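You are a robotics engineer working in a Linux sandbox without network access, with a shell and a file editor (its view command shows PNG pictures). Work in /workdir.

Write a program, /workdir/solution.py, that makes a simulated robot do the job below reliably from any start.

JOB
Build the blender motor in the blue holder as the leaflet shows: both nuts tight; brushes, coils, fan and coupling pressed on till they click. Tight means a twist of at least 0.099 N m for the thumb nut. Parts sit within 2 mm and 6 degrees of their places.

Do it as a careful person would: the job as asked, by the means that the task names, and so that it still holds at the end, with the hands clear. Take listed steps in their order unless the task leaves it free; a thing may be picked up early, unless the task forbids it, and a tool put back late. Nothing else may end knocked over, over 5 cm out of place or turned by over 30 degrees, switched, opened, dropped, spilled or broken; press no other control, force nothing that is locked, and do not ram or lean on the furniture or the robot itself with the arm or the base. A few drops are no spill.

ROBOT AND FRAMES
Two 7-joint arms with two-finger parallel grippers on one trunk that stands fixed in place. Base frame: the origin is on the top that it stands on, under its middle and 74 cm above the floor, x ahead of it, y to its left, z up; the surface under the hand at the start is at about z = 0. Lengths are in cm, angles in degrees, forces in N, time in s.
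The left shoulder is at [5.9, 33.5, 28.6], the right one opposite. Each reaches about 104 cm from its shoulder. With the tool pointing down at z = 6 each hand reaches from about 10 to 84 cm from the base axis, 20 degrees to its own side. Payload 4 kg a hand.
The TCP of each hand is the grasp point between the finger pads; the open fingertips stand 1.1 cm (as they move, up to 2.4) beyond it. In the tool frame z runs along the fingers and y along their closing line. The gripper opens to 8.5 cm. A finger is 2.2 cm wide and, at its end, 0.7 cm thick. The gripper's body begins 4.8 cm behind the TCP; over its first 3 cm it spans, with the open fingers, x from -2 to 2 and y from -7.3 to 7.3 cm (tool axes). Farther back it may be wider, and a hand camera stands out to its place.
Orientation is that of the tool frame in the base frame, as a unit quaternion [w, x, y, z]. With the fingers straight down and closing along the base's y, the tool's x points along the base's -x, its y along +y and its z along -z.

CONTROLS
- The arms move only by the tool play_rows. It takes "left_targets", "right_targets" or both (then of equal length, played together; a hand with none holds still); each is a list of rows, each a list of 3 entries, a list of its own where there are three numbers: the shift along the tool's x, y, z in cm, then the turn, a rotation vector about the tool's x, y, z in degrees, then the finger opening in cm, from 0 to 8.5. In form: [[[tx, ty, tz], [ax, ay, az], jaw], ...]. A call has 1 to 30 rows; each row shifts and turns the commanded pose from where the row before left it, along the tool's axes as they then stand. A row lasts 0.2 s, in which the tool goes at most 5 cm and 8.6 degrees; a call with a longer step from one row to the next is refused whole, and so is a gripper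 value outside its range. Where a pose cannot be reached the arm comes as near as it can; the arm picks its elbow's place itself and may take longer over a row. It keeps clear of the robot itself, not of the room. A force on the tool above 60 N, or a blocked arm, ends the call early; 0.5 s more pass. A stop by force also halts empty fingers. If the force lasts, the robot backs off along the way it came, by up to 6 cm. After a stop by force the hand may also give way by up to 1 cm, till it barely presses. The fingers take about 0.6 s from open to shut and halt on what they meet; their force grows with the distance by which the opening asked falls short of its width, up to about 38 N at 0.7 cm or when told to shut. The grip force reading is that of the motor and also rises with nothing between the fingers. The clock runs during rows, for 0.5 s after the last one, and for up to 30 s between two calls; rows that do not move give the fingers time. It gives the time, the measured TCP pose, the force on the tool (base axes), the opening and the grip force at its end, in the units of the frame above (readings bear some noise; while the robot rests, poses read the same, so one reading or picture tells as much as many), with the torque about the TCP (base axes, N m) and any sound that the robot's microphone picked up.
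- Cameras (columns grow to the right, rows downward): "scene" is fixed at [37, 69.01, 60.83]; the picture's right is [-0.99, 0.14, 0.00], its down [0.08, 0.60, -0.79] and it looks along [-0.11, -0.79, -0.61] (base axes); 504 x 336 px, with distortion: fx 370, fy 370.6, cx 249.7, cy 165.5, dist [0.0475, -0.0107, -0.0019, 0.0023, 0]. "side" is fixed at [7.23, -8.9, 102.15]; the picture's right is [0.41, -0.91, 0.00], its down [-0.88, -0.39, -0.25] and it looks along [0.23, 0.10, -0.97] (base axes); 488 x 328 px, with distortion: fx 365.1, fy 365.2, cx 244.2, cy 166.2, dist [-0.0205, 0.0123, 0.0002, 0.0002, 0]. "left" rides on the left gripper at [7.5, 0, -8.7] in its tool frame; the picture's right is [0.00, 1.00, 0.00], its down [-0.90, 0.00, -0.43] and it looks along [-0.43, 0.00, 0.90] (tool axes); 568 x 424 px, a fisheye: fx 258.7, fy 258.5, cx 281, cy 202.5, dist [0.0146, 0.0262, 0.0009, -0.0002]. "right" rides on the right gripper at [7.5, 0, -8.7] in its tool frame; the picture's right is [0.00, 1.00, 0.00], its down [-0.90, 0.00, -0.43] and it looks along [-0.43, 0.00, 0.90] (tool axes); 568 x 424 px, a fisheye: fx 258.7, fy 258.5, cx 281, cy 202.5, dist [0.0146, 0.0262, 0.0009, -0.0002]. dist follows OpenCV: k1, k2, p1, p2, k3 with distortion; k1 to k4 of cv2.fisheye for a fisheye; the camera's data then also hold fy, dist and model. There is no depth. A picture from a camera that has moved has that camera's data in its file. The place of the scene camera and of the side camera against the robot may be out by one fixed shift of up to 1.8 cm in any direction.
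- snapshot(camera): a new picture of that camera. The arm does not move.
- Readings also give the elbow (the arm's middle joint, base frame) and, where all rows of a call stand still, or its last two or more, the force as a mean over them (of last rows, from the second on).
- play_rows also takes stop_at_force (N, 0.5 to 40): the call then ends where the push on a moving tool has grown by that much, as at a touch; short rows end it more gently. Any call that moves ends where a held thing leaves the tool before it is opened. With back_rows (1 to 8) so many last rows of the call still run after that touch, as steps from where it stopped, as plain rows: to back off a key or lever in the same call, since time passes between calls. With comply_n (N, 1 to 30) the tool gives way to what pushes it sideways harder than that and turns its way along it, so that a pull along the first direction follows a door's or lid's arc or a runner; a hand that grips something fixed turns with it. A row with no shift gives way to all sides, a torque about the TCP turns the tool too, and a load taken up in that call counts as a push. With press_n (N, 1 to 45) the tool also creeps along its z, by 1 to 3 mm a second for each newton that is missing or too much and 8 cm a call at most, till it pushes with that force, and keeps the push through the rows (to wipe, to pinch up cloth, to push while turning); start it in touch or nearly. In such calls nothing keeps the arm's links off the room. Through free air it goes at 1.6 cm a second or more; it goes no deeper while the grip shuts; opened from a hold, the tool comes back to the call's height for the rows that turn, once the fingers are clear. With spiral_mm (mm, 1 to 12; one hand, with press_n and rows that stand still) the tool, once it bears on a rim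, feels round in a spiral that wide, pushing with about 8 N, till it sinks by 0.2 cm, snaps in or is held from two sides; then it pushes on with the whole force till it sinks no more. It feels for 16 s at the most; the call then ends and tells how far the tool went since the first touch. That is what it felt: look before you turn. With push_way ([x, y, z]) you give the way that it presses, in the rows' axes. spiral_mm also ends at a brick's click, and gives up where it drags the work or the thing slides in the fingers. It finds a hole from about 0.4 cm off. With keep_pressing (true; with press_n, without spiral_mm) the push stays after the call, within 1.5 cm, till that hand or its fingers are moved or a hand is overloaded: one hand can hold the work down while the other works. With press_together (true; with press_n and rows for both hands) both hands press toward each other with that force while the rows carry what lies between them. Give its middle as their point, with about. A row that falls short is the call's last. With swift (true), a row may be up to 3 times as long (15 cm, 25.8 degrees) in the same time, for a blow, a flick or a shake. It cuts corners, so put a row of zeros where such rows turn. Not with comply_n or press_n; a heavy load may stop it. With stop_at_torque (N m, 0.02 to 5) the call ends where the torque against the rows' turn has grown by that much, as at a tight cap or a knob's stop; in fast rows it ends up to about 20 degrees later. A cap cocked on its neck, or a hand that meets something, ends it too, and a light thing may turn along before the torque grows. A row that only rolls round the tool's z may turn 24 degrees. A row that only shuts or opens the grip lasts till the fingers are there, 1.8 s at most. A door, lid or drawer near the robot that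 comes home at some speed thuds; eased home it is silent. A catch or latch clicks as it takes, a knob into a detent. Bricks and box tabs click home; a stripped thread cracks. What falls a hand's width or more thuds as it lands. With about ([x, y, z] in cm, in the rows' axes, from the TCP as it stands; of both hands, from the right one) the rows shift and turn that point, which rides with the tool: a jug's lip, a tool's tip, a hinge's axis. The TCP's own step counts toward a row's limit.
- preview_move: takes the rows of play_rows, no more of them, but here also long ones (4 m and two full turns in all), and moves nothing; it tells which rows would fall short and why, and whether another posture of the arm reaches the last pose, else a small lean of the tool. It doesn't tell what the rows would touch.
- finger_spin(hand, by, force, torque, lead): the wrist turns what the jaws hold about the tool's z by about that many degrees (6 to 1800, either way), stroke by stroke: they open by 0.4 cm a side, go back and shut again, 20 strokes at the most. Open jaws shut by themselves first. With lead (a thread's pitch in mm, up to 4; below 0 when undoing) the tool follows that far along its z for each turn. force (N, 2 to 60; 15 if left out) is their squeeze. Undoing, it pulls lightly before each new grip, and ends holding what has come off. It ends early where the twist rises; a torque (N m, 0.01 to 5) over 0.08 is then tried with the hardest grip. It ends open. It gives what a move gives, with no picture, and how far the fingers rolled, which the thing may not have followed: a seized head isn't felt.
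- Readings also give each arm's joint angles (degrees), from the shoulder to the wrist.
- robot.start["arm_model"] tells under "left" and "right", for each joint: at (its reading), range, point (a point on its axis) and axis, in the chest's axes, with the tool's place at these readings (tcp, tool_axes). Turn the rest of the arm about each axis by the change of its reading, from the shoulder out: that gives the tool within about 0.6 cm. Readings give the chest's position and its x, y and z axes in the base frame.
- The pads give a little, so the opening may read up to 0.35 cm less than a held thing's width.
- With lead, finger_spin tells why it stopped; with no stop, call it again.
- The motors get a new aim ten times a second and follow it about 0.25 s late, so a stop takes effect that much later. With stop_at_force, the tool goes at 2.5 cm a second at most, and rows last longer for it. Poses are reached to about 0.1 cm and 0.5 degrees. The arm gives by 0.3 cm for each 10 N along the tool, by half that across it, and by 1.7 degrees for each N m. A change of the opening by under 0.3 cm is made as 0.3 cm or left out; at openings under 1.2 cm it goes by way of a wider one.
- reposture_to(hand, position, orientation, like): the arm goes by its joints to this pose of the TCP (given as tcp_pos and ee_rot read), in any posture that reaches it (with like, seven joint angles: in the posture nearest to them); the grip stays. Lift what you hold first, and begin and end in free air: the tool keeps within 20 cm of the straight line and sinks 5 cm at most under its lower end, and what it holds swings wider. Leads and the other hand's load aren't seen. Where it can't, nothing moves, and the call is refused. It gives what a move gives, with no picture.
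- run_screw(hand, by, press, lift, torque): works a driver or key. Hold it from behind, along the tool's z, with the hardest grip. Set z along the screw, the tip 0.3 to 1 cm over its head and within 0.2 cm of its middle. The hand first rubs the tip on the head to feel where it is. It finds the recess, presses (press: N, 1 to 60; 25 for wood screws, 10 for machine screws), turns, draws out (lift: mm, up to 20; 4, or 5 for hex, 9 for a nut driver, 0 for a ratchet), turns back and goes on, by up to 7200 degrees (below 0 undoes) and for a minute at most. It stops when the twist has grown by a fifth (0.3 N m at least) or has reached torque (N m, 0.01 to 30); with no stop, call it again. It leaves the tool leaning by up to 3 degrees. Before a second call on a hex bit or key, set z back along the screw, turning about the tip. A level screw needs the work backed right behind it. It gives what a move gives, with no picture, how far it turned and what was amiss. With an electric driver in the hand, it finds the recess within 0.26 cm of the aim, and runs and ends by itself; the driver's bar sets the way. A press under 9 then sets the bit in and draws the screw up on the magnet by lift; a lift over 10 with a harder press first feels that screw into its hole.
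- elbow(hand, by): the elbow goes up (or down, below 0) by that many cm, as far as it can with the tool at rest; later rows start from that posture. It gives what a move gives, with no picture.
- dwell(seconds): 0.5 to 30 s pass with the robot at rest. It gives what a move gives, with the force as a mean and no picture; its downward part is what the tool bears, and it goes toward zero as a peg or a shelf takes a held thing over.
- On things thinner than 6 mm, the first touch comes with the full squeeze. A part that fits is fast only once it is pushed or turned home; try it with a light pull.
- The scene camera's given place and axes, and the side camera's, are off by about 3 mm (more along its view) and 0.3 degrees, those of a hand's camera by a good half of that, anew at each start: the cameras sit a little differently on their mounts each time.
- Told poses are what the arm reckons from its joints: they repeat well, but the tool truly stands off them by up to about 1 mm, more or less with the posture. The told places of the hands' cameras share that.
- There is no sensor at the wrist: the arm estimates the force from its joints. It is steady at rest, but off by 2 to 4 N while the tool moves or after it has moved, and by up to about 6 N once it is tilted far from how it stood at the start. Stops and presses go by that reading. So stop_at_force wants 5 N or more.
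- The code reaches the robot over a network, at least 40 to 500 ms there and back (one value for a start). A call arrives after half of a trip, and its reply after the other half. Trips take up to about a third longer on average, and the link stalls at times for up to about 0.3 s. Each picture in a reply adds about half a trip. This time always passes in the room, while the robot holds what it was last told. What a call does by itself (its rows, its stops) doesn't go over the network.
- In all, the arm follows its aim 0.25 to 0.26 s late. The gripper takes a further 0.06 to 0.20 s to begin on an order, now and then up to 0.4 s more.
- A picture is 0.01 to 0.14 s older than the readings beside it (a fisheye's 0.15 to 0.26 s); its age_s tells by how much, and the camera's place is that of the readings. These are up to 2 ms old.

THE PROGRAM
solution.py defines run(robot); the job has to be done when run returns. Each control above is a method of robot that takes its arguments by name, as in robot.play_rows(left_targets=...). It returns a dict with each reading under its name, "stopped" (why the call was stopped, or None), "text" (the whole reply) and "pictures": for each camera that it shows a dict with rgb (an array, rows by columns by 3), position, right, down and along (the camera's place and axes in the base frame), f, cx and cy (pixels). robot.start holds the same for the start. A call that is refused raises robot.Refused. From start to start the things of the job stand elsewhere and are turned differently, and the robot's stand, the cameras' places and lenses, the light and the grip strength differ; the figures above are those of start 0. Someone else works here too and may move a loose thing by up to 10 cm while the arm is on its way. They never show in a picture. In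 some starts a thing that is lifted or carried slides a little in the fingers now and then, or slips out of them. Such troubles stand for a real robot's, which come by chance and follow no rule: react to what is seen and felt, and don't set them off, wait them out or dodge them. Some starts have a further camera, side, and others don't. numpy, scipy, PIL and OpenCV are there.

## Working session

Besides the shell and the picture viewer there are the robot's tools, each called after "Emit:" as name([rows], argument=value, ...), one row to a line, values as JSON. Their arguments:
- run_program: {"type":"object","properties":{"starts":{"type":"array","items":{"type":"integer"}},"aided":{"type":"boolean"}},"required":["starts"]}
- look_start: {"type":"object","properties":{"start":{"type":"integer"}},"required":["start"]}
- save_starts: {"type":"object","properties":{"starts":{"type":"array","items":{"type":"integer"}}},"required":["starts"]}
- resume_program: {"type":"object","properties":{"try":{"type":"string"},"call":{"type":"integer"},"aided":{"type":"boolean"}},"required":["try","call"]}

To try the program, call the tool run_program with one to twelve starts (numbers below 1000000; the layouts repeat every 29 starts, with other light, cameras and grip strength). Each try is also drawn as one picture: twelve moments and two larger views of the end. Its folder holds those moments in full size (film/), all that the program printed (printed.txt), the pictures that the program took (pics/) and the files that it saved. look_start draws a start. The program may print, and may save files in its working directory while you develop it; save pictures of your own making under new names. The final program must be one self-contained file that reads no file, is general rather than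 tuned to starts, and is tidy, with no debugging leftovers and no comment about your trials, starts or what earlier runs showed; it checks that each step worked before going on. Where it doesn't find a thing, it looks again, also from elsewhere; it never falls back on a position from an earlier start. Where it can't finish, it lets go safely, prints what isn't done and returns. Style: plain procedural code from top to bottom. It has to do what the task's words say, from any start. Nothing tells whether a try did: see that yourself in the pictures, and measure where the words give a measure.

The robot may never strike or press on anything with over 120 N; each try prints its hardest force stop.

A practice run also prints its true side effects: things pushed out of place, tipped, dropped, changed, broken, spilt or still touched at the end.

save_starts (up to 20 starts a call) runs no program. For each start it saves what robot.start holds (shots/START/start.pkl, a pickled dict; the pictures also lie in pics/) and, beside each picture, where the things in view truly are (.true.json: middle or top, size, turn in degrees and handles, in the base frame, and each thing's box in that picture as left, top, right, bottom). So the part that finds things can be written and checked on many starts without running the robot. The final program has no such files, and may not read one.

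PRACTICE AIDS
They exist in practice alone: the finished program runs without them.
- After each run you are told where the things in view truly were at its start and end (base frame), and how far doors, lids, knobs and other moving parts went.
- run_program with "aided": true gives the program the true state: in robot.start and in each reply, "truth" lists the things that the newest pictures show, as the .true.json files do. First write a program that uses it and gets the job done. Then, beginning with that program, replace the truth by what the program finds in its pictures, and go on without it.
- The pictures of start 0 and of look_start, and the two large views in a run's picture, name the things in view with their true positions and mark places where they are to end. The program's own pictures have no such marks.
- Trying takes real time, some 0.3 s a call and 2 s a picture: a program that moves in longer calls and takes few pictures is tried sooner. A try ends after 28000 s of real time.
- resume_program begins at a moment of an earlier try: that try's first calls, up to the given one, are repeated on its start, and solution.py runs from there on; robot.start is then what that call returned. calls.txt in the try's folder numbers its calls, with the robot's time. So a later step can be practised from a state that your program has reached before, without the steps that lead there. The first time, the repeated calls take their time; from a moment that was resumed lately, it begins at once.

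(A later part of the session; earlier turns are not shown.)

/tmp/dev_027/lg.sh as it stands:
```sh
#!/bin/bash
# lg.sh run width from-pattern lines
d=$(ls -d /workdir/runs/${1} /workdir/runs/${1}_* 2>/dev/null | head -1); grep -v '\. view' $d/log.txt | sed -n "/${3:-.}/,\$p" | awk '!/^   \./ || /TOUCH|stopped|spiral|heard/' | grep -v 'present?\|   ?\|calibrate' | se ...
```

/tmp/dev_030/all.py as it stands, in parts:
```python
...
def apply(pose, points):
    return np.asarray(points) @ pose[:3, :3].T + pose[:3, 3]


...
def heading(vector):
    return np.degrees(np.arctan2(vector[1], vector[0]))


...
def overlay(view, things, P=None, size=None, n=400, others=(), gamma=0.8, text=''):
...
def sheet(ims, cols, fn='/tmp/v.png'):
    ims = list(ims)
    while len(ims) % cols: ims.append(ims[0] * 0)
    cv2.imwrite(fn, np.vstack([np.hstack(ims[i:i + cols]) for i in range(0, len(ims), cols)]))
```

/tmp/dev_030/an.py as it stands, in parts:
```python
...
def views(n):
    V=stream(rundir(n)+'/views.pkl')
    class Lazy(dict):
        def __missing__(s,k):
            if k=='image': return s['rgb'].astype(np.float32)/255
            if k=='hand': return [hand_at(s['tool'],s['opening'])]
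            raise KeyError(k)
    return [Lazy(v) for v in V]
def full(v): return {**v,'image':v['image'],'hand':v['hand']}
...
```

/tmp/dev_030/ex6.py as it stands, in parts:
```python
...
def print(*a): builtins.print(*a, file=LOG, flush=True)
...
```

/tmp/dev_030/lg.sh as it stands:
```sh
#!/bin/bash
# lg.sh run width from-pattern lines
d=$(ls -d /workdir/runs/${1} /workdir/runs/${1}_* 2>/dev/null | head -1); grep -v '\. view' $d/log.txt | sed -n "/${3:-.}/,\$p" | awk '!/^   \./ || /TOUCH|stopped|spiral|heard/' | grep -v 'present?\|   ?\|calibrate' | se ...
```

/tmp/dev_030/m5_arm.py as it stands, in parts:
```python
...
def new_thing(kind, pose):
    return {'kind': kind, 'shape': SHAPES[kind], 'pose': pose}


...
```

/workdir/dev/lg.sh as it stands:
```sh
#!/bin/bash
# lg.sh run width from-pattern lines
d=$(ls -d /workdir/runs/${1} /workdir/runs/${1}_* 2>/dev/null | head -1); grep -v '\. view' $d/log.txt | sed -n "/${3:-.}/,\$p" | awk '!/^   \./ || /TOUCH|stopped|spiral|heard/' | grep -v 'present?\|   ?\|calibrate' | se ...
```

Emit:
run_program(starts=[116,119,121,127,142,128], aided=true)

```text
start 116: the program ran to its end; ended at 2724 s after 1364 calls; force stops 0; side effects: none; picture: runs/031_start116/film.png
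truly, at the start (base frame, cm): wound stator middle [30.7, 28.4, 2.5], turned -88.0 degrees; wound rotor middle [34.5, -0.9, 6.7], turned -100.0 degrees; brush plate middle [31.1, 18.4, 1.3], turned -88.0 degrees; bridge bracket middle [40.2, 28.7, 1.6], turned -88.0 degrees; shaft bearing middle [29.5, -20.1, 0.8], turned -112.0 degrees; long spacer middle [27.1, -26.1, 1.4], turned -112.0 degrees; short spacer middle [24.7, -32.1, 0.9], turned -112.0 degrees; shaft bearing middle [35.2, -22.3, 0.8], turned -112.0 degrees; long spacer middle [32.8, -28.4, 1.4], turned -112.0 degrees; short spacer middle [30.4, -34.4, 0.9], turned -112.0 degrees; thumb nut middle [41.0, -24.6, 1.1], turned -112.0 degrees; carbon brush middle [35.2, -23.3, 1.8], turned -96.0 degrees; choke coil middle [15.9, 12.8, 0.6], turned 3.0 degrees; thumb nut middle [38.6, -30.7, 1.1], turned -112.0 degrees; carbon brush middle [8.8, 23.5, 0.6], turned 125.0 degrees; choke coil middle [10.3, 1.5, 0.6], turned -176.0 degrees
truly, at the end (base frame, cm): wound stator middle [25.0, 0.0, 4.4], turned -91.0 degrees; wound rotor middle [25.1, 0.0, 6.8], turned -116.0 degrees; brush plate middle [25.0, 0.0, 6.9], turned -90.0 degrees; bridge bracket middle [25.0, 0.0, 8.2], turned -90.0 degrees; shaft bearing middle [25.1, 0.0, 1.5], turned -120.0 degrees; long spacer middle [25.1, 2.3, 2.1], turned -120.0 degrees; shaft bearing middle [25.1, 0.0, 9.4], turned -120.0 degrees; long spacer middle [25.0, -2.3, 2.1], turned -120.0 degrees; carbon brush middle [23.2, 0.0, 7.4], turned 89.0 degrees; choke coil middle [22.9, 0.0, 9.5], turned -14.0 degrees; thumb nut middle [25.0, -2.3, 9.7], turned -173.0 degrees; carbon brush middle [26.9, 0.0, 7.4], turned -90.0 degrees; choke coil middle [27.2,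 0.0, 9.5], turned -89.0 degrees; cooling fan middle [25.1, 0.0, 11.4], turned -60.0 degrees; star coupling middle [25.1, 0.0, 12.9], turned -133.0 degrees
The motor is built.

start 119: the program ran to its end; ended at 798 s after 469 calls; force stops 0; side effects: mo plate is still touched; picture: runs/031_start119/film.png
truly, at the start (base frame, cm): wound stator middle [18.6, -21.3, 2.5], turned 12.0 degrees; wound rotor middle [46.0, 2.7, 6.7], turned -3.0 degrees; brush plate middle [28.4, -19.3, 1.3], turned 12.0 degrees; bridge bracket middle [16.7, -12.0, 1.6], turned 12.0 degrees; shaft bearing middle [63.3, -13.4, 0.8], turned -2.0 degrees; long spacer middle [69.8, -13.6, 1.4], turned -2.0 degrees; short spacer middle [76.3, -13.8, 0.9], turned -2.0 degrees; shaft bearing middle [63.5, -7.2, 0.8], turned -2.0 degrees; long spacer middle [70.0, -7.4, 1.4], turned -2.0 degrees; short spacer middle [76.5, -7.6, 0.9], turned -2.0 degrees; thumb nut middle [63.7, -1.0, 1.1], turned -2.0 degrees; carbon brush middle [48.9, -22.8, 0.6], turned 102.0 degrees; choke coil middle [91.0, -7.8, 0.6], turned -54.0 degrees; thumb nut middle [70.2, -1.2, 1.1], turned -2.0 degrees; carbon brush middle [54.1, -5.4, 0.6], turned 26.0 degrees; choke coil middle [36.8, 8.7, 0.6], turned 62.0 degrees
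truly, at the end (base frame, cm): wound stator middle [45.0, -10.0, 4.4], turned -180.0 degrees; wound rotor middle [45.0, -10.0, 6.8], turned 1.0 degrees; brush plate middle [44.7, -9.3, 43.3], turned 9.0 degrees; bridge bracket middle [16.7, -12.0, 1.6], turned 12.0 degrees; shaft bearing middle [45.0, -10.0, 1.5], turned -15.0 degrees; short spacer middle [47.3, -10.0, 6.2], turned 59.0 degrees; shaft bearing middle [63.5, -7.2, 0.8], turned -2.0 degrees; long spacer middle [47.2, -10.0, 2.1], turned -7.0 degrees; thumb nut middle [63.7, -1.0, 1.1], turned -2.0 degrees; carbon brush middle [48.9, -22.8, 0.6], turned 102.0 degrees; choke coil middle [91.0, -7.8, 0.6], turned -54.0 degrees; thumb nut middle [70.2, -1.2, 1.1], turned -2.0 degrees; carbon brush middle [54.1, -5.4, 0.6], turned 26.0 degrees; choke coil middle [36.8, 8.7, 0.6], turned 62.0 degrees; cooling fan middle [26.5, -10.0, 0.9], turned 12.0 degrees; star coupling middle [76.7, -1.4, 1.3], turned -2.0 degrees
Not done: the plate is not fitted; the brush is not fitted; the brush is not fitted; the bridge is not fitted; the bearing is not fitted; the nut is not fitted; the nut is not fitted; the coil is not fitted; the coil is not fitted; the fan is not fitted; the coupling is not fitted

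start 121: the program ran to its end; ended at 2609 s after 1340 calls; force stops 0; side effects: none; picture: runs/031_start121/film.png
truly, at the start (base frame, cm): wound stator middle [81.7, 10.9, 2.5], turned -165.0 degrees; wound rotor middle [50.4, -9.8, 6.7], turned -167.0 degrees; brush plate middle [72.0, 8.3, 1.3], turned -165.0 degrees; bridge bracket middle [84.1, 1.7, 1.6], turned -165.0 degrees; shaft bearing middle [29.8, 10.1, 0.8], turned 174.0 degrees; long spacer middle [23.4, 10.7, 1.4], turned 174.0 degrees; short spacer middle [16.9, 11.4, 0.9], turned 174.0 degrees; shaft bearing middle [29.2, 3.9, 0.8], turned 174.0 degrees; long spacer middle [22.7, 4.6, 1.4], turned 174.0 degrees; short spacer middle [16.3, 5.2, 0.9], turned 174.0 degrees; thumb nut middle [28.6, -2.3, 1.1], turned 174.0 degrees; carbon brush middle [70.4, 1.0, 1.0], turned 96.0 degrees; choke coil middle [20.4, -1.3, 1.0], turned 10.0 degrees; thumb nut middle [22.1, -1.6, 1.1], turned 174.0 degrees; carbon brush middle [66.8, 9.3, 1.2], turned 105.0 degrees; choke coil middle [21.5, -17.4, 0.6], turned -100.0 degrees
truly, at the end (base frame, cm): wound stator middle [50.1, 5.0, 4.4], turned 0.0 degrees; wound rotor middle [50.0, 5.0, 6.8], turned -149.0 degrees; brush plate middle [50.0, 5.0, 6.9], turned 180.0 degrees; bridge bracket middle [50.0, 5.0, 8.2], turned 179.0 degrees; shaft bearing middle [50.0, 5.0, 1.5], turned 120.0 degrees; long spacer middle [52.3, 5.0, 2.1], turned 142.0 degrees; shaft bearing middle [50.0, 5.0, 9.4], turned 149.0 degrees; long spacer middle [47.8, 5.0, 2.1], turned 138.0 degrees; thumb nut middle [52.3, 5.0, 9.7], turned 172.0 degrees; carbon brush middle [50.0, 6.9, 7.4], turned -1.0 degrees; choke coil middle [50.1, 7.2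, 9.5], turned 76.0 degrees; thumb nut middle [47.8, 5.0, 9.7], turned -97.0 degrees; carbon brush middle [50.0, 3.2, 7.4], turned -180.0 degrees; choke coil middle [50.0, 2.9, 9.5], turned 29.0 degrees; cooling fan middle [50.0, 5.0, 11.4], turned -150.0 degrees; star coupling middle [50.0, 5.0, 12.9], turned -105.0 degrees
The motor is built.

start 127: the program ran to its end; ended at 2337 s after 1243 calls; force stops 0; side effects: none; picture: runs/031_start127/film.png
truly, at the start (base frame, cm): wound stator middle [19.0, -8.7, 2.5], turned -1.0 degrees; wound rotor middle [49.7, 7.9, 6.7], turned -2.0 degrees; brush plate middle [29.0, -8.8, 1.3], turned -1.0 degrees; bridge bracket middle [19.1, 0.8, 1.6], turned -1.0 degrees; shaft bearing middle [62.3, -13.7, 0.8], turned -16.0 degrees; long spacer middle [68.6, -15.5, 1.4], turned -16.0 degrees; short spacer middle [74.8, -17.3, 0.9], turned -16.0 degrees; shaft bearing middle [64.0, -7.7, 0.8], turned -16.0 degrees; long spacer middle [70.3, -9.5, 1.4], turned -16.0 degrees; short spacer middle [76.5, -11.3, 0.9], turned -16.0 degrees; thumb nut middle [65.8, -1.7, 1.1], turned -16.0 degrees; carbon brush middle [28.1, 25.1, 0.6], turned 63.0 degrees; choke coil middle [26.2, 5.2, 1.4], turned -105.0 degrees; thumb nut middle [72.0, -3.5, 1.1], turned -16.0 degrees; carbon brush middle [69.8, 7.4, 0.6], turned -95.0 degrees; choke coil middle [52.3, 1.5, 0.6], turned -1.0 degrees
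truly, at the end (base frame, cm): wound stator middle [50.1, -5.0, 4.4], turned -1.0 degrees; wound rotor middle [50.0, -5.0, 6.8], turned -14.0 degrees; brush plate middle [50.0, -5.0, 6.9], turned -1.0 degrees; bridge bracket middle [50.0, -5.0, 8.2], turned 178.0 degrees; shaft bearing middle [50.0, -5.0, 9.4], turned -1.0 degrees; long spacer middle [52.3, -5.0, 2.1], turned -6.0 degrees; short spacer middle [52.3, -5.1, 6.2], turned 57.0 degrees; shaft bearing middle [50.0, -5.0, 1.5], turned -32.0 degrees; long spacer middle [47.8, -5.0, 2.1], turned -1.0 degrees; thumb nut middle [47.8, -4.9, 9.7], turned -82.0 degrees; choke coil middle [50.1, -2.9, 9.5], turned 15.0 degrees; thumb nut middle [52.3, -5.1, 9.7], turned 37.0 degrees; carbon brush middle [50.0, -6.9, 7.4], turned -1.0 degrees; choke coil middle [50.0, -7.2, 9.5], turned 16.0 degrees; cooling fan middle [50.0, -5.0, 11.4], turned -30.0 degrees; star coupling middle [50.0, -5.0, 12.9], turned 45.0 degrees
The motor is built.

start 142: the program ran to its end; ended at 22164 s after 11282 calls; force stops 0; side effects: none; picture: runs/031_start142/film.png
truly, at the start (base frame, cm): wound stator middle [25.7, 27.3, 2.5], turned -94.0 degrees; wound rotor middle [36.6, -4.6, 6.7], turned -92.0 degrees; brush plate middle [25.0, 17.4, 1.3], turned -94.0 degrees; bridge bracket middle [35.2, 26.7, 1.6], turned -94.0 degrees; shaft bearing middle [23.8, -25.5, 0.8], turned -88.0 degrees; long spacer middle [24.0, -32.0, 1.4], turned -88.0 degrees; short spacer middle [24.2, -38.5, 0.9], turned -88.0 degrees; shaft bearing middle [30.0, -25.3, 0.8], turned -88.0 degrees; long spacer middle [30.2, -31.8, 1.4], turned -88.0 degrees; short spacer middle [30.4, -38.3, 0.9], turned -88.0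 degrees; thumb nut middle [36.2, -25.1, 1.1], turned -88.0 degrees; carbon brush middle [4.9, 8.0, 0.6], turned 131.0 degrees; choke coil middle [34.1, -31.7, 1.0], turned -113.0 degrees; thumb nut middle [36.4, -31.6, 1.1], turned -88.0 degrees; carbon brush middle [24.8, 19.3, 2.1], turned 121.0 degrees; choke coil middle [5.8, -14.8, 0.6], turned 81.0 degrees
truly, at the end (base frame, cm): wound stator middle [20.0, -5.0, 4.4], turned -91.0 degrees; wound rotor middle [20.1, -5.0, 6.8], turned -120.0 degrees; brush plate middle [20.0, -5.0, 6.9], turned -90.0 degrees; bridge bracket middle [35.2, 26.7, 1.6], turned -94.0 degrees; shaft bearing middle [20.1, -5.0, 1.5], turned -90.0 degrees; long spacer middle [20.0, -7.3, 2.1], turned -82.0 degrees; short spacer middle [20.0, -7.3, 6.2], turned -151.0 degrees; shaft bearing middle [30.0, -25.3, 0.8], turned -88.0 degrees; long spacer middle [20.0, -2.8, 2.1], turned -83.0 degrees; thumb nut middle [36.2, -25.1, 1.1], turned -88.0 degrees; carbon brush middle [21.9, -5.0, 7.5], turned 90.0 degrees; choke coil middle [33.3, -28.7, 1.0], turned 59.0 degrees; thumb nut middle [36.4, -31.6, 1.1], turned -88.0 degrees; carbon brush middle [19.2, -3.4, 8.0], turned -145.0 degrees; choke coil middle [5.8, -14.8, 0.6], turned 81.0 degrees; cooling fan middle [34.5, 16.7, 0.9], turned -94.0 degrees
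Not done: the brush is not fitted; the brush is not fitted; the bridge is not fitted; the bearing is not fitted; the nut is not fitted; the nut is not fitted; the coil is not fitted; the coil is not fitted; the fan is not fitted; the coupling is not fitted

start 128: the program ran to its end; ended at 1451 s after 1175 calls; force stops 0; side effects: none; picture: runs/031_start128/film.png
truly, at the start (base frame, cm): wound stator middle [20.4, 22.5, 2.5], turned -88.0 degrees; wound rotor middle [35.9, -9.3, 6.7], turned -98.0 degrees; brush plate middle [20.8, 12.5, 1.3], turned -88.0 degrees; bridge bracket middle [29.9, 22.9, 1.6], turned -88.0 degrees; shaft bearing middle [17.4, -32.3, 0.8], turned -91.0 degrees; long spacer middle [17.3, -38.8, 1.4], turned -91.0 degrees; short spacer middle [17.3, -45.3, 0.9], turned -91.0 degrees; shaft bearing middle [23.6, -32.4, 0.8], turned -91.0 degrees; long spacer middle [23.5, -38.9, 1.4], turned -91.0 degrees; short spacer middle [23.5, -45.4, 0.9], turned -91.0 degrees; thumb nut middle [29.8, -32.5, 1.1], turned -91.0 degrees; carbon brush middle [12.7, 25.7, 0.8], turned 168.0 degrees; choke coil middle [22.0, -32.6, 1.0], turned 179.0 degrees; thumb nut middle [29.7, -39.0, 1.1], turned -91.0 degrees; carbon brush middle [39.5, 23.8, 0.6], turned -17.0 degrees; choke coil middle [30.7, -30.2, 1.0], turned 161.0 degrees
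truly, at the end (base frame, cm): wound stator middle [25.0, -9.9, 4.4], turned -90.0 degrees; wound rotor middle [35.9, -9.3, 6.7], turned -98.0 degrees; brush plate middle [20.8, 12.5, 1.3], turned -88.0 degrees; bridge bracket middle [29.9, 22.9, 1.6], turned -88.0 degrees; shaft bearing middle [17.4, -32.3, 0.8], turned -91.0 degrees; long spacer middle [25.0, -7.7, 2.1], turned -39.0 degrees; short spacer middle [42.0, 16.0, 0.6], turned 151.0 degrees; shaft bearing middle [25.0, -10.0, 1.5], turned -90.0 degrees; long spacer middle [25.0, -12.2, 2.1], turned -120.0 degrees; short spacer middle [25.0, -12.2, 6.2], turned 45.0 degrees; thumb nut middle [29.8, -32.5, 1.1], turned -91.0 degrees; carbon brush middle [12.7, 25.7, 0.8], turned 168.0 degrees; choke coil middle [51.1, 21.9, 0.6], turned -30.0 degrees; thumb nut middle [29.7, -39.0, 1.1], turned -91.0 degrees; carbon brush middle [39.5, 23.8, 0.6], turned -17.0 degrees; choke coil middle [30.7, -30.2, 1.0], turned 161.0 degrees
Not done: the short spacer is not fitted; the rotor is not fitted; the plate is not fitted; the brush is not fitted; the brush is not fitted; the bridge is not fitted; the bearing is not fitted; the nut is not fitted; the nut is not fitted; the coil is not fitted; the coil is not fitted; the fan is not fitted; the coupling is not fitted
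```

```bash
cd /workdir/dev; for s in 116 119 121 127 142 128; do echo "--- $s"; grep -E "TROUBLE|refused|forget" ../runs/031_start$s/log.txt | cut -c1-90 | uniq -c | head -14; done; ./lg.sh 031_start119 200 'step plate 0' 24
```

```text
--- 116
      1 forget brush [ 8.8  23.47  0.6 ]
      1 TROUBLE the fingers did not get hold of the brush
      1 forget coupling [ 36.15 -36.66   1.31]
      1 TROUBLE the coupling is not where it was
--- 119
      1 TROUBLE the plate did not go in
     24 TROUBLE there is no room for the plate
--- 121
      1 forget long spacer [22.74  4.62  1.4 ]
      1 TROUBLE the long spacer is not where it was
      1 forget brush [66.81  9.35  1.19]
      1 TROUBLE the fingers did not get hold of the brush
      1 forget brush [69.   25.    0.88]
      1 forget brush [50.03  6.93  7.48]
--- 127
--- 142
      1 forget coil [ 34.1  -31.67   1.01]
      1 TROUBLE something near the short spacer has moved
      1 forget plate [25.14 17.4   0.6 ]
      1 TROUBLE the plate is not where it was
      1 forget plate [25.13 17.34  0.6 ]
      1 TROUBLE the plate is not where it was
      1 forget plate [25.12 17.41  0.6 ]
      1 TROUBLE the plate is not where it was
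      1 forget plate [25.11 17.39  0.6 ]
      1 TROUBLE the plate is not where it was
      1 forget plate [25.16 17.36  0.6 ]
      1 TROUBLE the plate is not where it was
      1 forget plate [25.   17.28  0.6 ]
      1 TROUBLE the plate is not where it was
--- 128
      1 forget short spacer [ 27.31 -12.    34.79]
      1 TROUBLE the short spacer slipped out
=== step plate 0 call 354
plan plate ('left', [0.34, 0 , 0 , 0 , 1. , 0.9]), 'to', [45., -10., 7.]), [0., -0., 1.]))
fit plate [73, 74] [28.31 -19.3 1.1] moved [-0.13 -0.15 0.] [0 0 -0.58] q 0.764
fit plate [73, 74, 75] [28.29 -19.31 1.1] moved [-0.01 -0.01 0.] [0 0 -0.01] q 0.748
slid? [-0.01 0 0.18] [[0.05 2.21]] 0.625
grip plate 77 moved [0 0 0.] q 0.625 | wide [-0.01 0 -0.17] [0.09 -0.51 -0.01] q 0.626 | true [0.08 -0.01 -0.16] 0
fit holder [76, 77] [44.98 -9.99 0.] moved [0.01 0.02 -0.] [0 0 0.11] q 0.553
 . 381 t668 play l 8 {'stop_at_force': 5} [44.98 -10.03 11.14] F [-2. 0 1.] w 5.61 38.2 3 : TOUCH; 
truth brush plate off [0.13 0.03 0.17] tilt 0 yaw 9.0 z [9.7, 10.1] | host [-0.1 0 5.5] tilt 0 [2.3, 6.5]
left [-0.01 -0.04 2.83] mouth 3.4 0 0
slid? [0 0 0.19] [[-0.01 2.21]] 0.629
grip plate 79 moved [0 0 0.] q 0.629 | wide [0 0 -0.19] [0.08 -0.13 0.01] q 0.63 | true [0.1 -0.01 -0.12] 0
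fit holder [78, 79] [44.97 -10.02 0.] moved [-0.01 -0.03 -0.] [0 0 -0.27] q 0.516
 . 391 t680 play l 8 {'stop_at_force': 5} [45.02 -10.03 11.15] F [-2. -1. 2.] w 5.61 38.3 4 : TOUCH; 
truth brush plate off [0.09 0.03 0.16] tilt 0 yaw 9.0 z [9.7, 10.1] | host [-0.1 0 5.5] tilt 0 [2.3, 6.5]
left [0.04 -0.01 2.84] mouth 3.4 0 0
 . 394 t684 play l 8 {'stop_at_force': 5} [44.78 -9.98 11.17] F [-2. -1. 2.] w 5.61 38.3 4 : TOUCH; 
truth brush plate off [0.13 -0.02 0.14] tilt 0 yaw 9.0 z [9.7, 10.1] | host [0.1 0 5.5] tilt 0 [2.3, 6.5]
left [-0.2 0.04 2.86] mouth 3.4 0.11 0
 . 397 t688 play l 8 {'stop_at_force': 5} [45.12 -10.05 11.14] F [-1. 0 -0.] w 5.61 38.0 3 : TOUCH; 
truth brush plate off [0.1 0.04 0.17] tilt 1 yaw 8.0 z [9.6, 10.2] | host [-0.2 0 5.5] tilt 0 [2.3, 6.5]
left [0.13 -0.01 2.83] mouth 3.4 -0.11 0
slid? [0 0 0.19] [[-0.02 2.24]] 0.631
grip plate 81 moved [0 0 0.] q 0.631 | wide [0 0 -0.18] [0.1 -0.12 -0.01] q 0.629 | true [0.14 0.02 -0.23] 0
```

```bash
cd /workdir/dev; grep -E "fit plate|fixture white" ../runs/031_start119/log.txt | cut -c1-170 | head; python3 - <<'E'
exec(open('an.py').read())
V=views('031_start119')
out=[]
for i in [73,74,75,76,77,79]:
    v=V[i]; k,p=[(k,p) for k,p in v['things'] if k=='plate'][0]
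    print(i,heading(p[:3,0]),p[:3,3].round(2))
    out.append(overlay(full(v),[new_thing(k,p)],apply(p,[0,0,0.2]),8,450,text=str(i)))
sheet(out,3)
E
```

```text
fixture white tray 2.048 [ 22.2 -15.8] 12.0 -> [ 22.53 -15.77  -0.  ] 12.176 q 0.493
fit plate [0, 1, 2, 3, 4, 5, 6, 7] [ 28.44 -19.16   1.1 ] moved [0.01 0.21 0.  ] [ 0.    0.   -0.34] q 0.617
fit plate [73, 74] [ 28.31 -19.3    1.1 ] moved [-0.13 -0.15  0.  ] [ 0.    0.   -0.58] q 0.764
fit plate [73, 74, 75] [ 28.29 -19.31   1.1 ] moved [-0.01 -0.01  0.  ] [ 0.    0.   -0.01] q 0.748
73 11.839536429652329 [ 28.44 -19.16   1.1 ]
74 11.839536429652329 [ 28.44 -19.16   1.1 ]
75 11.26248447145493 [ 28.31 -19.3    1.1 ]
76 179.65622669800814 [ 44.93 -13.99  14.01]
77 179.65622669800814 [ 45.02 -10.01  11.04]
79 179.65622669800814 [ 45.   -10.01  10.98]
```

View /tmp/v.png

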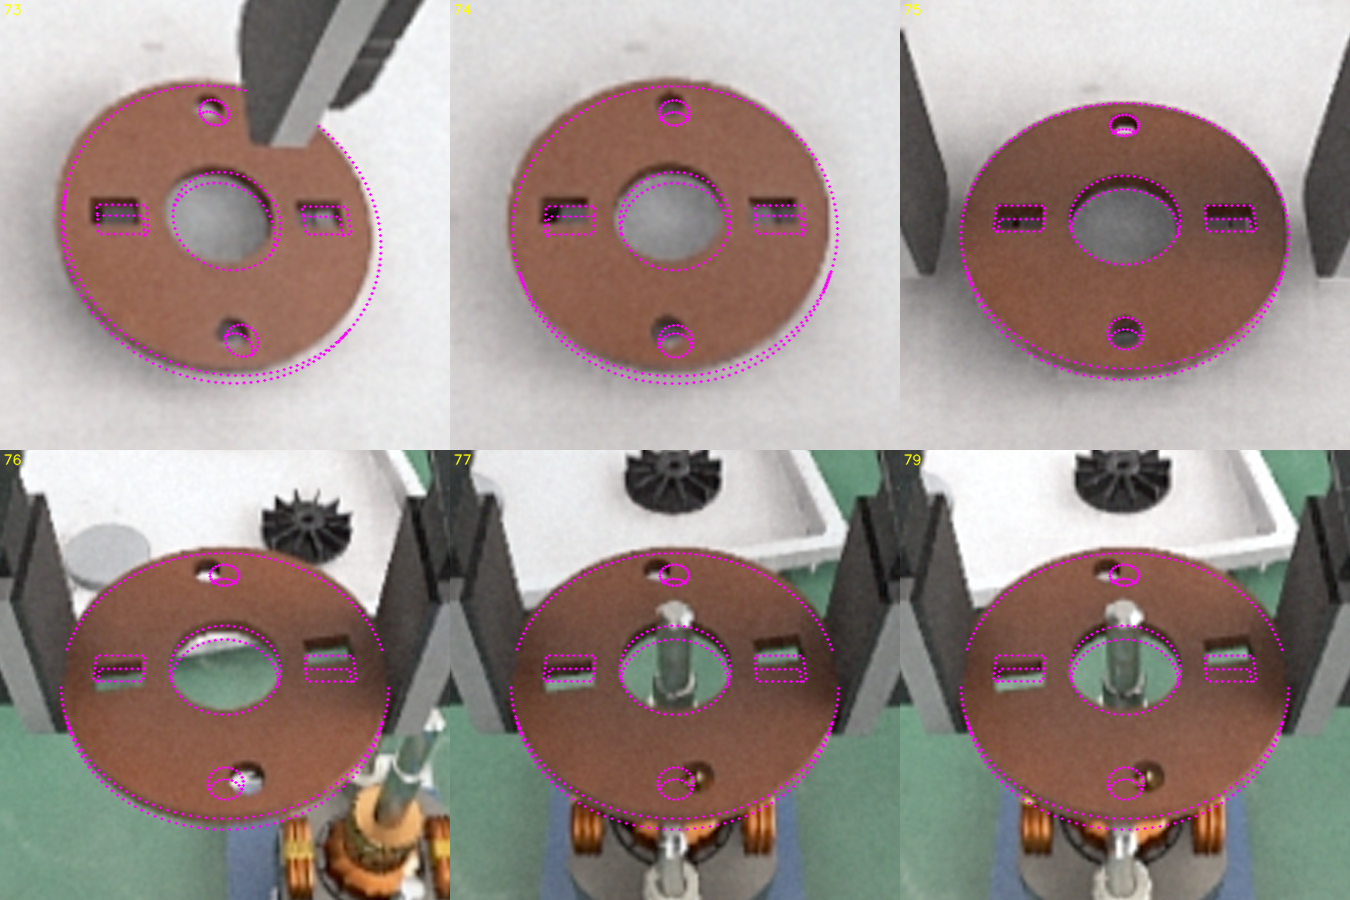

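```bash
cd /workdir/dev; for d in ../runs/029* ../runs/03*; do echo -n "$(basename $d) "; sed -n '/step plate 0/,/step brush 0/p' $d/log.txt | grep -E -m1 -A0 "^plan plate" | cut -c12-75 | tr '\n' ' '; sed -n '/step plate 0/,/step brush 0/p' $d/log.txt | awk '/ w 5\./ && n<2 {for(i=1;i<=NF;i++) if($i=="w") printf "%s ",$(i+1); n++} /^truth brush plate/ && !t {t=1; printf "%s",substr($0,19,50)}'; echo; done;  sed -n '/step plate 0/,/^slid/p' ../runs/031_start119/log.txt | sed '/^slid/q' | tail -17 | sed 's/  */ /g' | cut -c1-150
```

```text
029_start1 ('left', array([ 0.66,  0.  ,  0.  , -0.2 ,  1.  ,  0.9 ]), 'to' 5.68 5.68 off [ 0.02 -0.03  0.03] tilt 0 yaw 180.0 z [6.7, 7
029_start13 ('left', array([ 0.92,  0.  ,  0.  , -0.45,  1.  ,  0.9 ]), 'to' 5.68 5.68 off [0.02 0.02 0.06] tilt 0 yaw 180.0 z [9.6, 10.0
029_start2 ('left', array([ 1.  ,  0.  ,  0.  , -0.45,  1.  ,  0.9 ]), 'to' 5.68 5.68 off [ 0.1  -0.01  0.01] tilt 0 yaw 180.0 z [6.7, 7
029_start7 ('left', array([0.09, 0.  , 0.  , 0.  , 1.  , 0.9 ]), 'to', arra 5.68 5.68 off [ 0.   -0.03  0.01] tilt 1 yaw 180.0 z [6.7, 7
030_start1 ('left', array([ 0.72,  0.  ,  0.  , -0.2 ,  1.  ,  0.9 ]), 'to' 5.68 5.68 off [ 0.04 -0.05 -0.  ] tilt 0 yaw 180.0 z [6.7, 7
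030_start13 ('left', array([ 0.93,  0.  ,  0.  , -0.45,  1.  ,  0.9 ]), 'to' 5.68 5.68 off [ 0.05 -0.01 -0.02] tilt 0 yaw -180.0 z [6.7, 
030_start2 ('left', array([ 0.99,  0.  ,  0.  , -0.45,  1.  ,  0.9 ]), 'to' 5.68 5.68 off [ 0.04  0.02 -0.  ] tilt 0 yaw 180.0 z [6.7, 7
030_start7 ('left', array([0.09, 0.  , 0.  , 0.  , 1.  , 0.9 ]), 'to', arra 5.68 5.68 off [ 0.06 -0.01 -0.01] tilt 0 yaw 180.0 z [6.7, 7
031_start116 ('right', array([0.45, 0.  , 0.  , 0.  , 1.  , 0.9 ]), 'to', arr 5.7 5.7 off [-0.03  0.04 -0.01] tilt 0 yaw -90.0 z [6.7, 7
031_start119 ('left', array([0.34, 0.  , 0.  , 0.  , 1.  , 0.9 ]), 'to', arra 5.68 5.68 off [0.13 0.03 0.17] tilt 0 yaw 9.0 z [9.7, 10.1] 
031_start121 ('left', array([0.13, 0.  , 0.  , 0.  , 1.  , 0.9 ]), 'to', arra 5.69 5.69 off [ 0.1  -0.    0.07] tilt 1 yaw -180.0 z [9.5, 
031_start127 ('left', array([0.26, 0.  , 0.  , 0.  , 1.  , 0.9 ]), 'to', arra 5.68 5.68 off [ 0.06 -0.02 -0.  ] tilt 0 yaw 0.0 z [6.7, 7.1
031_start128 
031_start142 ('right', array([5.91, 0.  , 0.  , 0.  , 0.4 , 0.9 ]), 'to', arr 5.69 5.69 off [-0.06  0.05  0.52] tilt 1 yaw -90.0 z [9.6, 1
 . 365 t645 play l 2 [ 28.3 -19.27 5.69] F [-1. -1. 1.] w 6.66 0.1 
 . 366 t647 play l 3 {'stop_at_force': 8} [ 28.3 -19.28 2.66] F [-2. -1. 0.] w 6.66 0.1 
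 . view 75 left
fit plate [73, 74, 75] [ 28.29 -19.31 1.1 ] moved [-0.01 -0.01 0. ] [ 0. 0. -0.01] q 0.748
 . 368 t649 play l 2 [ 28.3 -19.28 2.71] F [-2. -1. 0.] w 5.68 41.0 
 . 369 t651 play l 3 [ 28.3 -19.27 4.15] F [-1. -1. -0.] w 5.68 40.9 
 . 370 t653 play l 5 [ 28.35 -19.27 20.05] F [-1. 1. -1.] w 5.61 38.4 
 . 371 t656 repo l 0 [44.96 -9.97 19.95] F [-2. -2. 0.] w 5.61 38.6 [ 44 42 -7 65 5 73 -50] 
 . 372 t657 play l 3 [ 44.98 -10.04 15.66] F [-2. 0. 0.] w 5.61 38.8 
 . 373 t658 play l 3 [ 44.98 -10.06 12.56] F [-2. 0. -0.] w 5.61 38.4 
 . 374 t660 play l 3 [ 44.99 -10.02 15.59] F [-1. -1. -0.] w 5.61 38.8 
 . 375 t661 play l 3 [ 44.94 -13.99 15.62] F [-1. -0. -1.] w 5.61 38.3 
 . view 76 left
 . 377 t663 play l 3 [ 45.02 -10.01 15.64] F [ 0. -1. 0.] w 5.61 38.6 
 . 378 t664 play l 3 [ 45.03 -10.01 12.65] F [-1. -2. 1.] w 5.61 38.5 
 . view 77 left
slid? [-0.01 -0. 0.18] [[0.05 2.21]] 0.625
```

```bash
cd /workdir/dev; ./lg.sh 031_start128 170 'TROUBLE the short spacer slipped' 400 | grep -v "^truth\|^slid\|^grip\|^vantage" | head -34; echo; ./lg.sh 031_start142 170 'step plate 0' 400 | grep -v "^truth\|^slid\|^grip\|^vantage" | head -30
```

```text
TROUBLE the short spacer slipped out
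=== step short spacer 1 call 345
fit holder [66, 67, 68] [25.07 -9.93 -0.] moved [0.15 0 0.] [0 0 0.5] q 0.579
inspect [27.31 -12. 1.] None
fit holder [69, 70, 71] [25.05 -9.84 -0.] moved [-0.02 0.09 0.] [0 0 0.16] q 0.639
fit holder [72, 73, 74] [25.02 -9.9 0.] moved [-0.03 -0.06 0.] [0 0 0.12] q 0.657
inspect [28.5 -15.2 0.6] None
fit holder [75, 76, 77] [24.99 -9.83 0.] moved [-0.02 0.07 -0.] [0 0 -0.37] q 0.507
inspect [21.9 -4.4 0.6] None
fit holder [78, 79, 80] [25.09 -9.83 0.] moved [0.09 0 0.] [0 0 0.09] q 0.455
inspect [28.2 -4.4 0.6] None
fit holder [81, 82, 83] [25.01 -9.9 0.] moved [-0.07 -0.06 0.] [0 0 0.38] q 0.598
inspect [27. -15.2 0.6] None
fit holder [84, 85, 86] [25.08 -9.92 0.] moved [0.07 -0.02 0.] [0 0 -0.03] q 0.65
inspect [24.6 -15.2 1.9] None
fit holder [87, 88, 89] [25.12 -9.86 0.] moved [0.04 0.06 0.] [0 0 -0.13] q 0.47
inspect [21.9 -15.2 0.6] None
inspect [42.3 -29.9 0.6] ('short spacer', [42.29, -29.87, 0.56]), [1., 0., 0.]), [0.23, 0.54, 0.65]))
plan short spacer None
plan short spacer ('right', [0.49, 0 , 90 , 0 , 1. , 0.9]), 'to', [42., 16., 1.]), [1., 0., 0.]))
fit short spacer [101, 102] [41.99 -30.28 0.56] moved [-0.05 0.02 0.] [0.21 0 0.] q 0.624
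fit short spacer [101, 102, 103] [41.99 -30.29 0.56] moved [-0.01 -0.01 0.] [-0.51 0 -0.] q 0.533
left [0 -0.02 -0.01] mouth 0.4 0 0
fit short spacer [106, 107] [41.7 15.56 0.56] moved [-0.05 0 -0.] [0.33 0 -0.] q 0.608
=== step short spacer 2 call 528
plan short spacer None
plan short spacer ('right', [0.21, 0 , 90 , 0 , 1. , 0.9]), 'to', [42., 16., 1.]), [1., 0., 0.]))
fit short spacer [108, 109] [41.72 15.57 0.56] moved [0.02 0.01 -0.] [0.31 0 -0.] q 0.653
fit short spacer [108, 109, 110] [41.72 15.54 0.56] moved [0 -0.03 0.] [-0.58 0 -0.] q 0.563
left [-0.01 0 0.] mouth 0.4 0 0
fit short spacer [113, 114] [41.76 15.56 0.56] moved [0.01 0 -0.] [0.59 0 -0.] q 0.671
=== step short spacer 3 call 556
plan short spacer None
plan short spacer ('right', [0.21, 0 , 90 , 0 , 1. , 0.9]), 'to', [42., 16., 1.]), [1., 0., 0.]))

=== step plate 0 call 1239
plan plate ('right', [5.91, 0 , 0 , 0 , 0.4 , 0.9]), 'to', [20., -5., 7.]), [-0., 0., 1.]))
fit plate [260, 261] [24.94 17.51 0.4] moved [-0.2 0.11 0.] [0 0 -4.97] q 0.334
forget plate [25.14 17.4 0.6]
TROUBLE the plate is not where it was
=== step plate 1 call 1253
fit white tray [262, 263, 264] [29.16 21.54 -0.] moved [0.06 -0.09 -0.] [0 0 0.] q 0.46
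inspect [25.14 17.4 0.6] ('plate', [25.13, 17.34, 0.6]), [-0., -0., 1.]), [0.94, 0.32, 0.62]))
plan plate ('right', [5.85, 0 , 0 , 0 , 0.4 , 0.9]), 'to', [20., -5., 7.]), [-0., 0., 1.]))
fit plate [265, 266] [24.97 17.32 0.4] moved [-0.17 -0.02 0.] [0 0 -5.28] q 0.369
forget plate [25.13 17.34 0.6]
TROUBLE the plate is not where it was
=== step plate 2 call 1271
fit white tray [267, 268, 269] [29.14 21.58 -0.] moved [-0.03 0.04 0.] [0 0 0.17] q 0.473
inspect [25.13 17.34 0.6] ('plate', [25.12, 17.41, 0.6]), [-0., -0., 1.]), [0.89, 0.32, 0.62]))
plan plate ('right', [5.91, 0 , 0 , 0 , 0.4 , 0.9]), 'to', [20., -5., 7.]), [-0., 0., 1.]))
fit plate [270, 271] [24.92 17.48 0.4] moved [-0.2 0.08 0.] [0 0 -0.5] q 0.328
forget plate [25.12 17.41 0.6]
TROUBLE the plate is not where it was
=== step plate 3 call 1289
fit white tray [272, 273, 274] [29.14 21.59 -0.] moved [0.01 0.01 0.] [0 0 -0.09] q 0.5
inspect [25.12 17.41 0.6] ('plate', [25.11, 17.39, 0.6]), [-0., -0., 1.]), [0.92, 0.32, 0.62]))
plan plate ('right', [5.85, 0 , 0 , 0 , 0.4 , 0.9]), 'to', [20., -5., 7.]), [-0., 0., 1.]))
fit plate [275, 276] [24.97 17.3 0.4] moved [-0.15 -0.09 0.] [0 0 -3.] q 0.343
forget plate [25.11 17.39 0.6]
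TROUBLE the plate is not where it was
=== step plate 4 call 1307
fit white tray [277, 278, 279] [29.16 21.56 -0.] moved [0.02 -0.03 -0.] [0 0 0.05] q 0.489
inspect [25.11 17.39 0.6] ('plate', [25.16, 17.36, 0.6]), [0., -0., 1.]), [0.93, 0.31, 0.61]))
plan plate ('right', [5.85, 0 , 0 , 0 , 0.4 , 0.9]), 'to', [20., -5., 7.]), [-0., 0., 1.]))
```

```bash
cd /workdir/dev; L=../runs/031_start142/log.txt; grep -E "^fixture|^fit .*\[0, 1, 2" $L | sed 's/\[0, 1, 2, 3, 4, 5, 6, 7\]//; s/  */ /g' | cut -c1-130; grep -E "^inspect|guess|=== step|^forget" $L | sed 's/array//g; s/  */ /g' | cut -c1-130 | head -64
```

```text
fixture leaflet 1.442 [45.6 -9.8] -88.0 -> [45.85 -9.59 0. ] -88.228 q 0.59
fixture blue tray 2.099 [ 30. -31.4] -88.0 -> [ 30.32 -31.5 -0. ] -88.508 q 0.56
fit bearing [ 23.9 -25.15 0.4 ] moved [-0.1 0.06 -0. ] [-0. -0. 0.] q 0.629
fit long spacer [ 24.04 -31.72 0.4 ] moved [-0.13 -0.06 -0. ] [0. 0. 0.] q 0.682
fit short spacer [ 24.31 -38.16 0.4 ] moved [-0.04 -0.05 -0. ] [ 0. -0. -0.] q 0.729
fit bearing [ 30.05 -25.02 0.4 ] moved [-0.11 0.03 -0. ] [-0. -0. -0.] q 0.67
fit long spacer [ 30.2 -31.6 0.4] moved [-0.12 -0.11 -0. ] [0. 0. 0.] q 0.663
fit short spacer [ 30.48 -38. 0.4 ] moved [-0.01 -0.06 -0. ] [ 0. 0. -0.] q 0.695
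fit nut [ 36.3 -24.88 0.4 ] moved [ 0. 0.01 -0. ] [-0. 0. -0.] q 0.707
fit nut [ 36.52 -31.31 0.4 ] moved [ 0.05 0.03 -0. ] [-0. 0. 0.] q 0.742
fit coupling [ 36.63 -37.9 0.4 ] moved [-0.01 -0.11 -0. ] [-0. -0. -0.] q 0.775
fixture white tray 1.995 [30. 22.] -92.0 -> [29.32 21.63 -0. ] -93.776 q 0.468
fit stator [24.69 26.83 0.4 ] moved [-0.22 -0.1 0. ] [-0. 0. -2.14] q 0.357
fit plate [24.51 16.96 1.1 ] moved [ 0.26 0.01 -0. ] [ 0. 0. -1.15] q 0.344
fit bridge [34.42 26.13 0.4 ] moved [ 0.03 -0.18 -0. ] [-0. -0. 3.01] q 0.348
fit fan [33.51 16.27 0.4 ] moved [-0.23 -0.05 -0. ] [ 0. -0. -0.] q 0.299
fixture stand 1.855 [36.6 -4.4] -92.0 -> [36.74 -4.39 -0. ] -92.002 q 0.623
fit rotor [36.71 -4.39 0.7 ] moved [-0.04 0. -0. ] [ 0. 0. -0.] q 0.634
fixture holder 1.663 [20.4 -4.4] -92.0 -> [20.13 -4.7 -0. ] -90.08 q 0.695
 ? guess fan 0.272
inspect [33.73 16.33 0.9 ] ('fan', ([34.56, 16.79, 0.9 ]), ([ 0., -0., 1.]), ([0.61, 0.6 , 0.9 ]))
 ? guess bridge 0.29
inspect [34.39 26.3 1.55] None
inspect [25.2 27.7 1.9] ('stator', ([25.69, 27.36, 2.5 ]), ([-0., -0., 1.]), ([0.46, 0.65, 0.88]))
inspect [23.7 16.3 1.2] ('plate', ([25.14, 17.4 , 0.6 ]), ([-0., -0., 1.]), ([0.93, 0.33, 0.63]))
inspect [24.3 19.3 1.9] None
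inspect [28.2 27.4 1.2] None
inspect [24.3 27.4 0.6] None
inspect [35.4 15.7 1.9] None
inspect [41.1 32.8 1.2] None
inspect [35.1 17.8 1.9] None
inspect [34.5 16.9 0.6] None
inspect [39.3 11.8 1.9] None
inspect [33.9 33.1 1.9] None
inspect [40.2 12.1 0.6] None
inspect [5.1 8.2 0.6] ('brush', ([4.91, 8.05, 0.6 ]), ([-1., -0., -0.]), ([0.53, 0.66, 0.92]))
inspect [24.6 19.6 1.9] None
inspect [ 34.2 -31.4 1.2] ('coil', ([ 34.09, -31.67, 1.01]), ([1., 0., 0.]), ([0.49, 0.66, 0.9 ]))
inspect [ 6. -14.6 0.6] ('coil', ([ 5.92, -14.67, 0.61]), ([1., 0., 0.]), ([0.43, 0.69, 0.9 ]))
inspect [ 36.3 -24.8 1.9] None
inspect [ 36.6 -31.4 1.2] None
inspect [20.1 -4.7 1.2] None
inspect [40.8 31.9 1.2] None
inspect [35.1 58.9 1.9] None
inspect [ 54.6 -33.2 1.9] None
inspect [48.3 10.3 0.6] None
inspect [45.9 58.9 1.9] None
inspect [24.6 19.6 1.9] None
inspect [ 36.3 -24.8 1.2] None
inspect [ 36.6 -31.4 1.2] None
inspect [5.1 8.2 0.6] None
inspect [ 34.2 -31.7 0.6] None
inspect [ 6. -14.6 0.6] None
inspect [20.4 -4.7 1.2] None
inspect [40.8 32.2 1.2] None
inspect [36. 58.9 1.9] None
inspect [48. 10.3 0.6] None
inspect [45.9 58.9 1.9] None
inspect [22.2 0.7 0.6] None
inspect [24.3 19.3 1.9] None
inspect [ 36. -25.1 1.9] None
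inspect [ 36.3 -31.4 1.9] None
inspect [ 8.1 58.9 1.9] None
inspect [31.2 59.8 0.6] None
inspect [4.8 8.2 0.6] None
inspect [19.5 -4.7 1.9] None
inspect [40.5 31.6 1.2] None
inspect [48.3 10. 0.6] None
inspect [39.9 59.2 1.2] None
inspect [ 47.7 -29.3 0.6] None
inspect [12.3 58.9 1.9] None
=== step bearing 0 call 847
=== step bearing 1 call 882
=== step bearing 2 call 902
=== step long spacer 0 call 902
=== step long spacer 1 call 935
=== step long spacer 0 call 935
=== step long spacer 1 call 968
=== step stator 0 call 968
=== step stator 1 call 1004
=== step short spacer 0 call 1004
forget coil [ 34.1 -31.67 1.01]
=== step short spacer 1 call 1020
```

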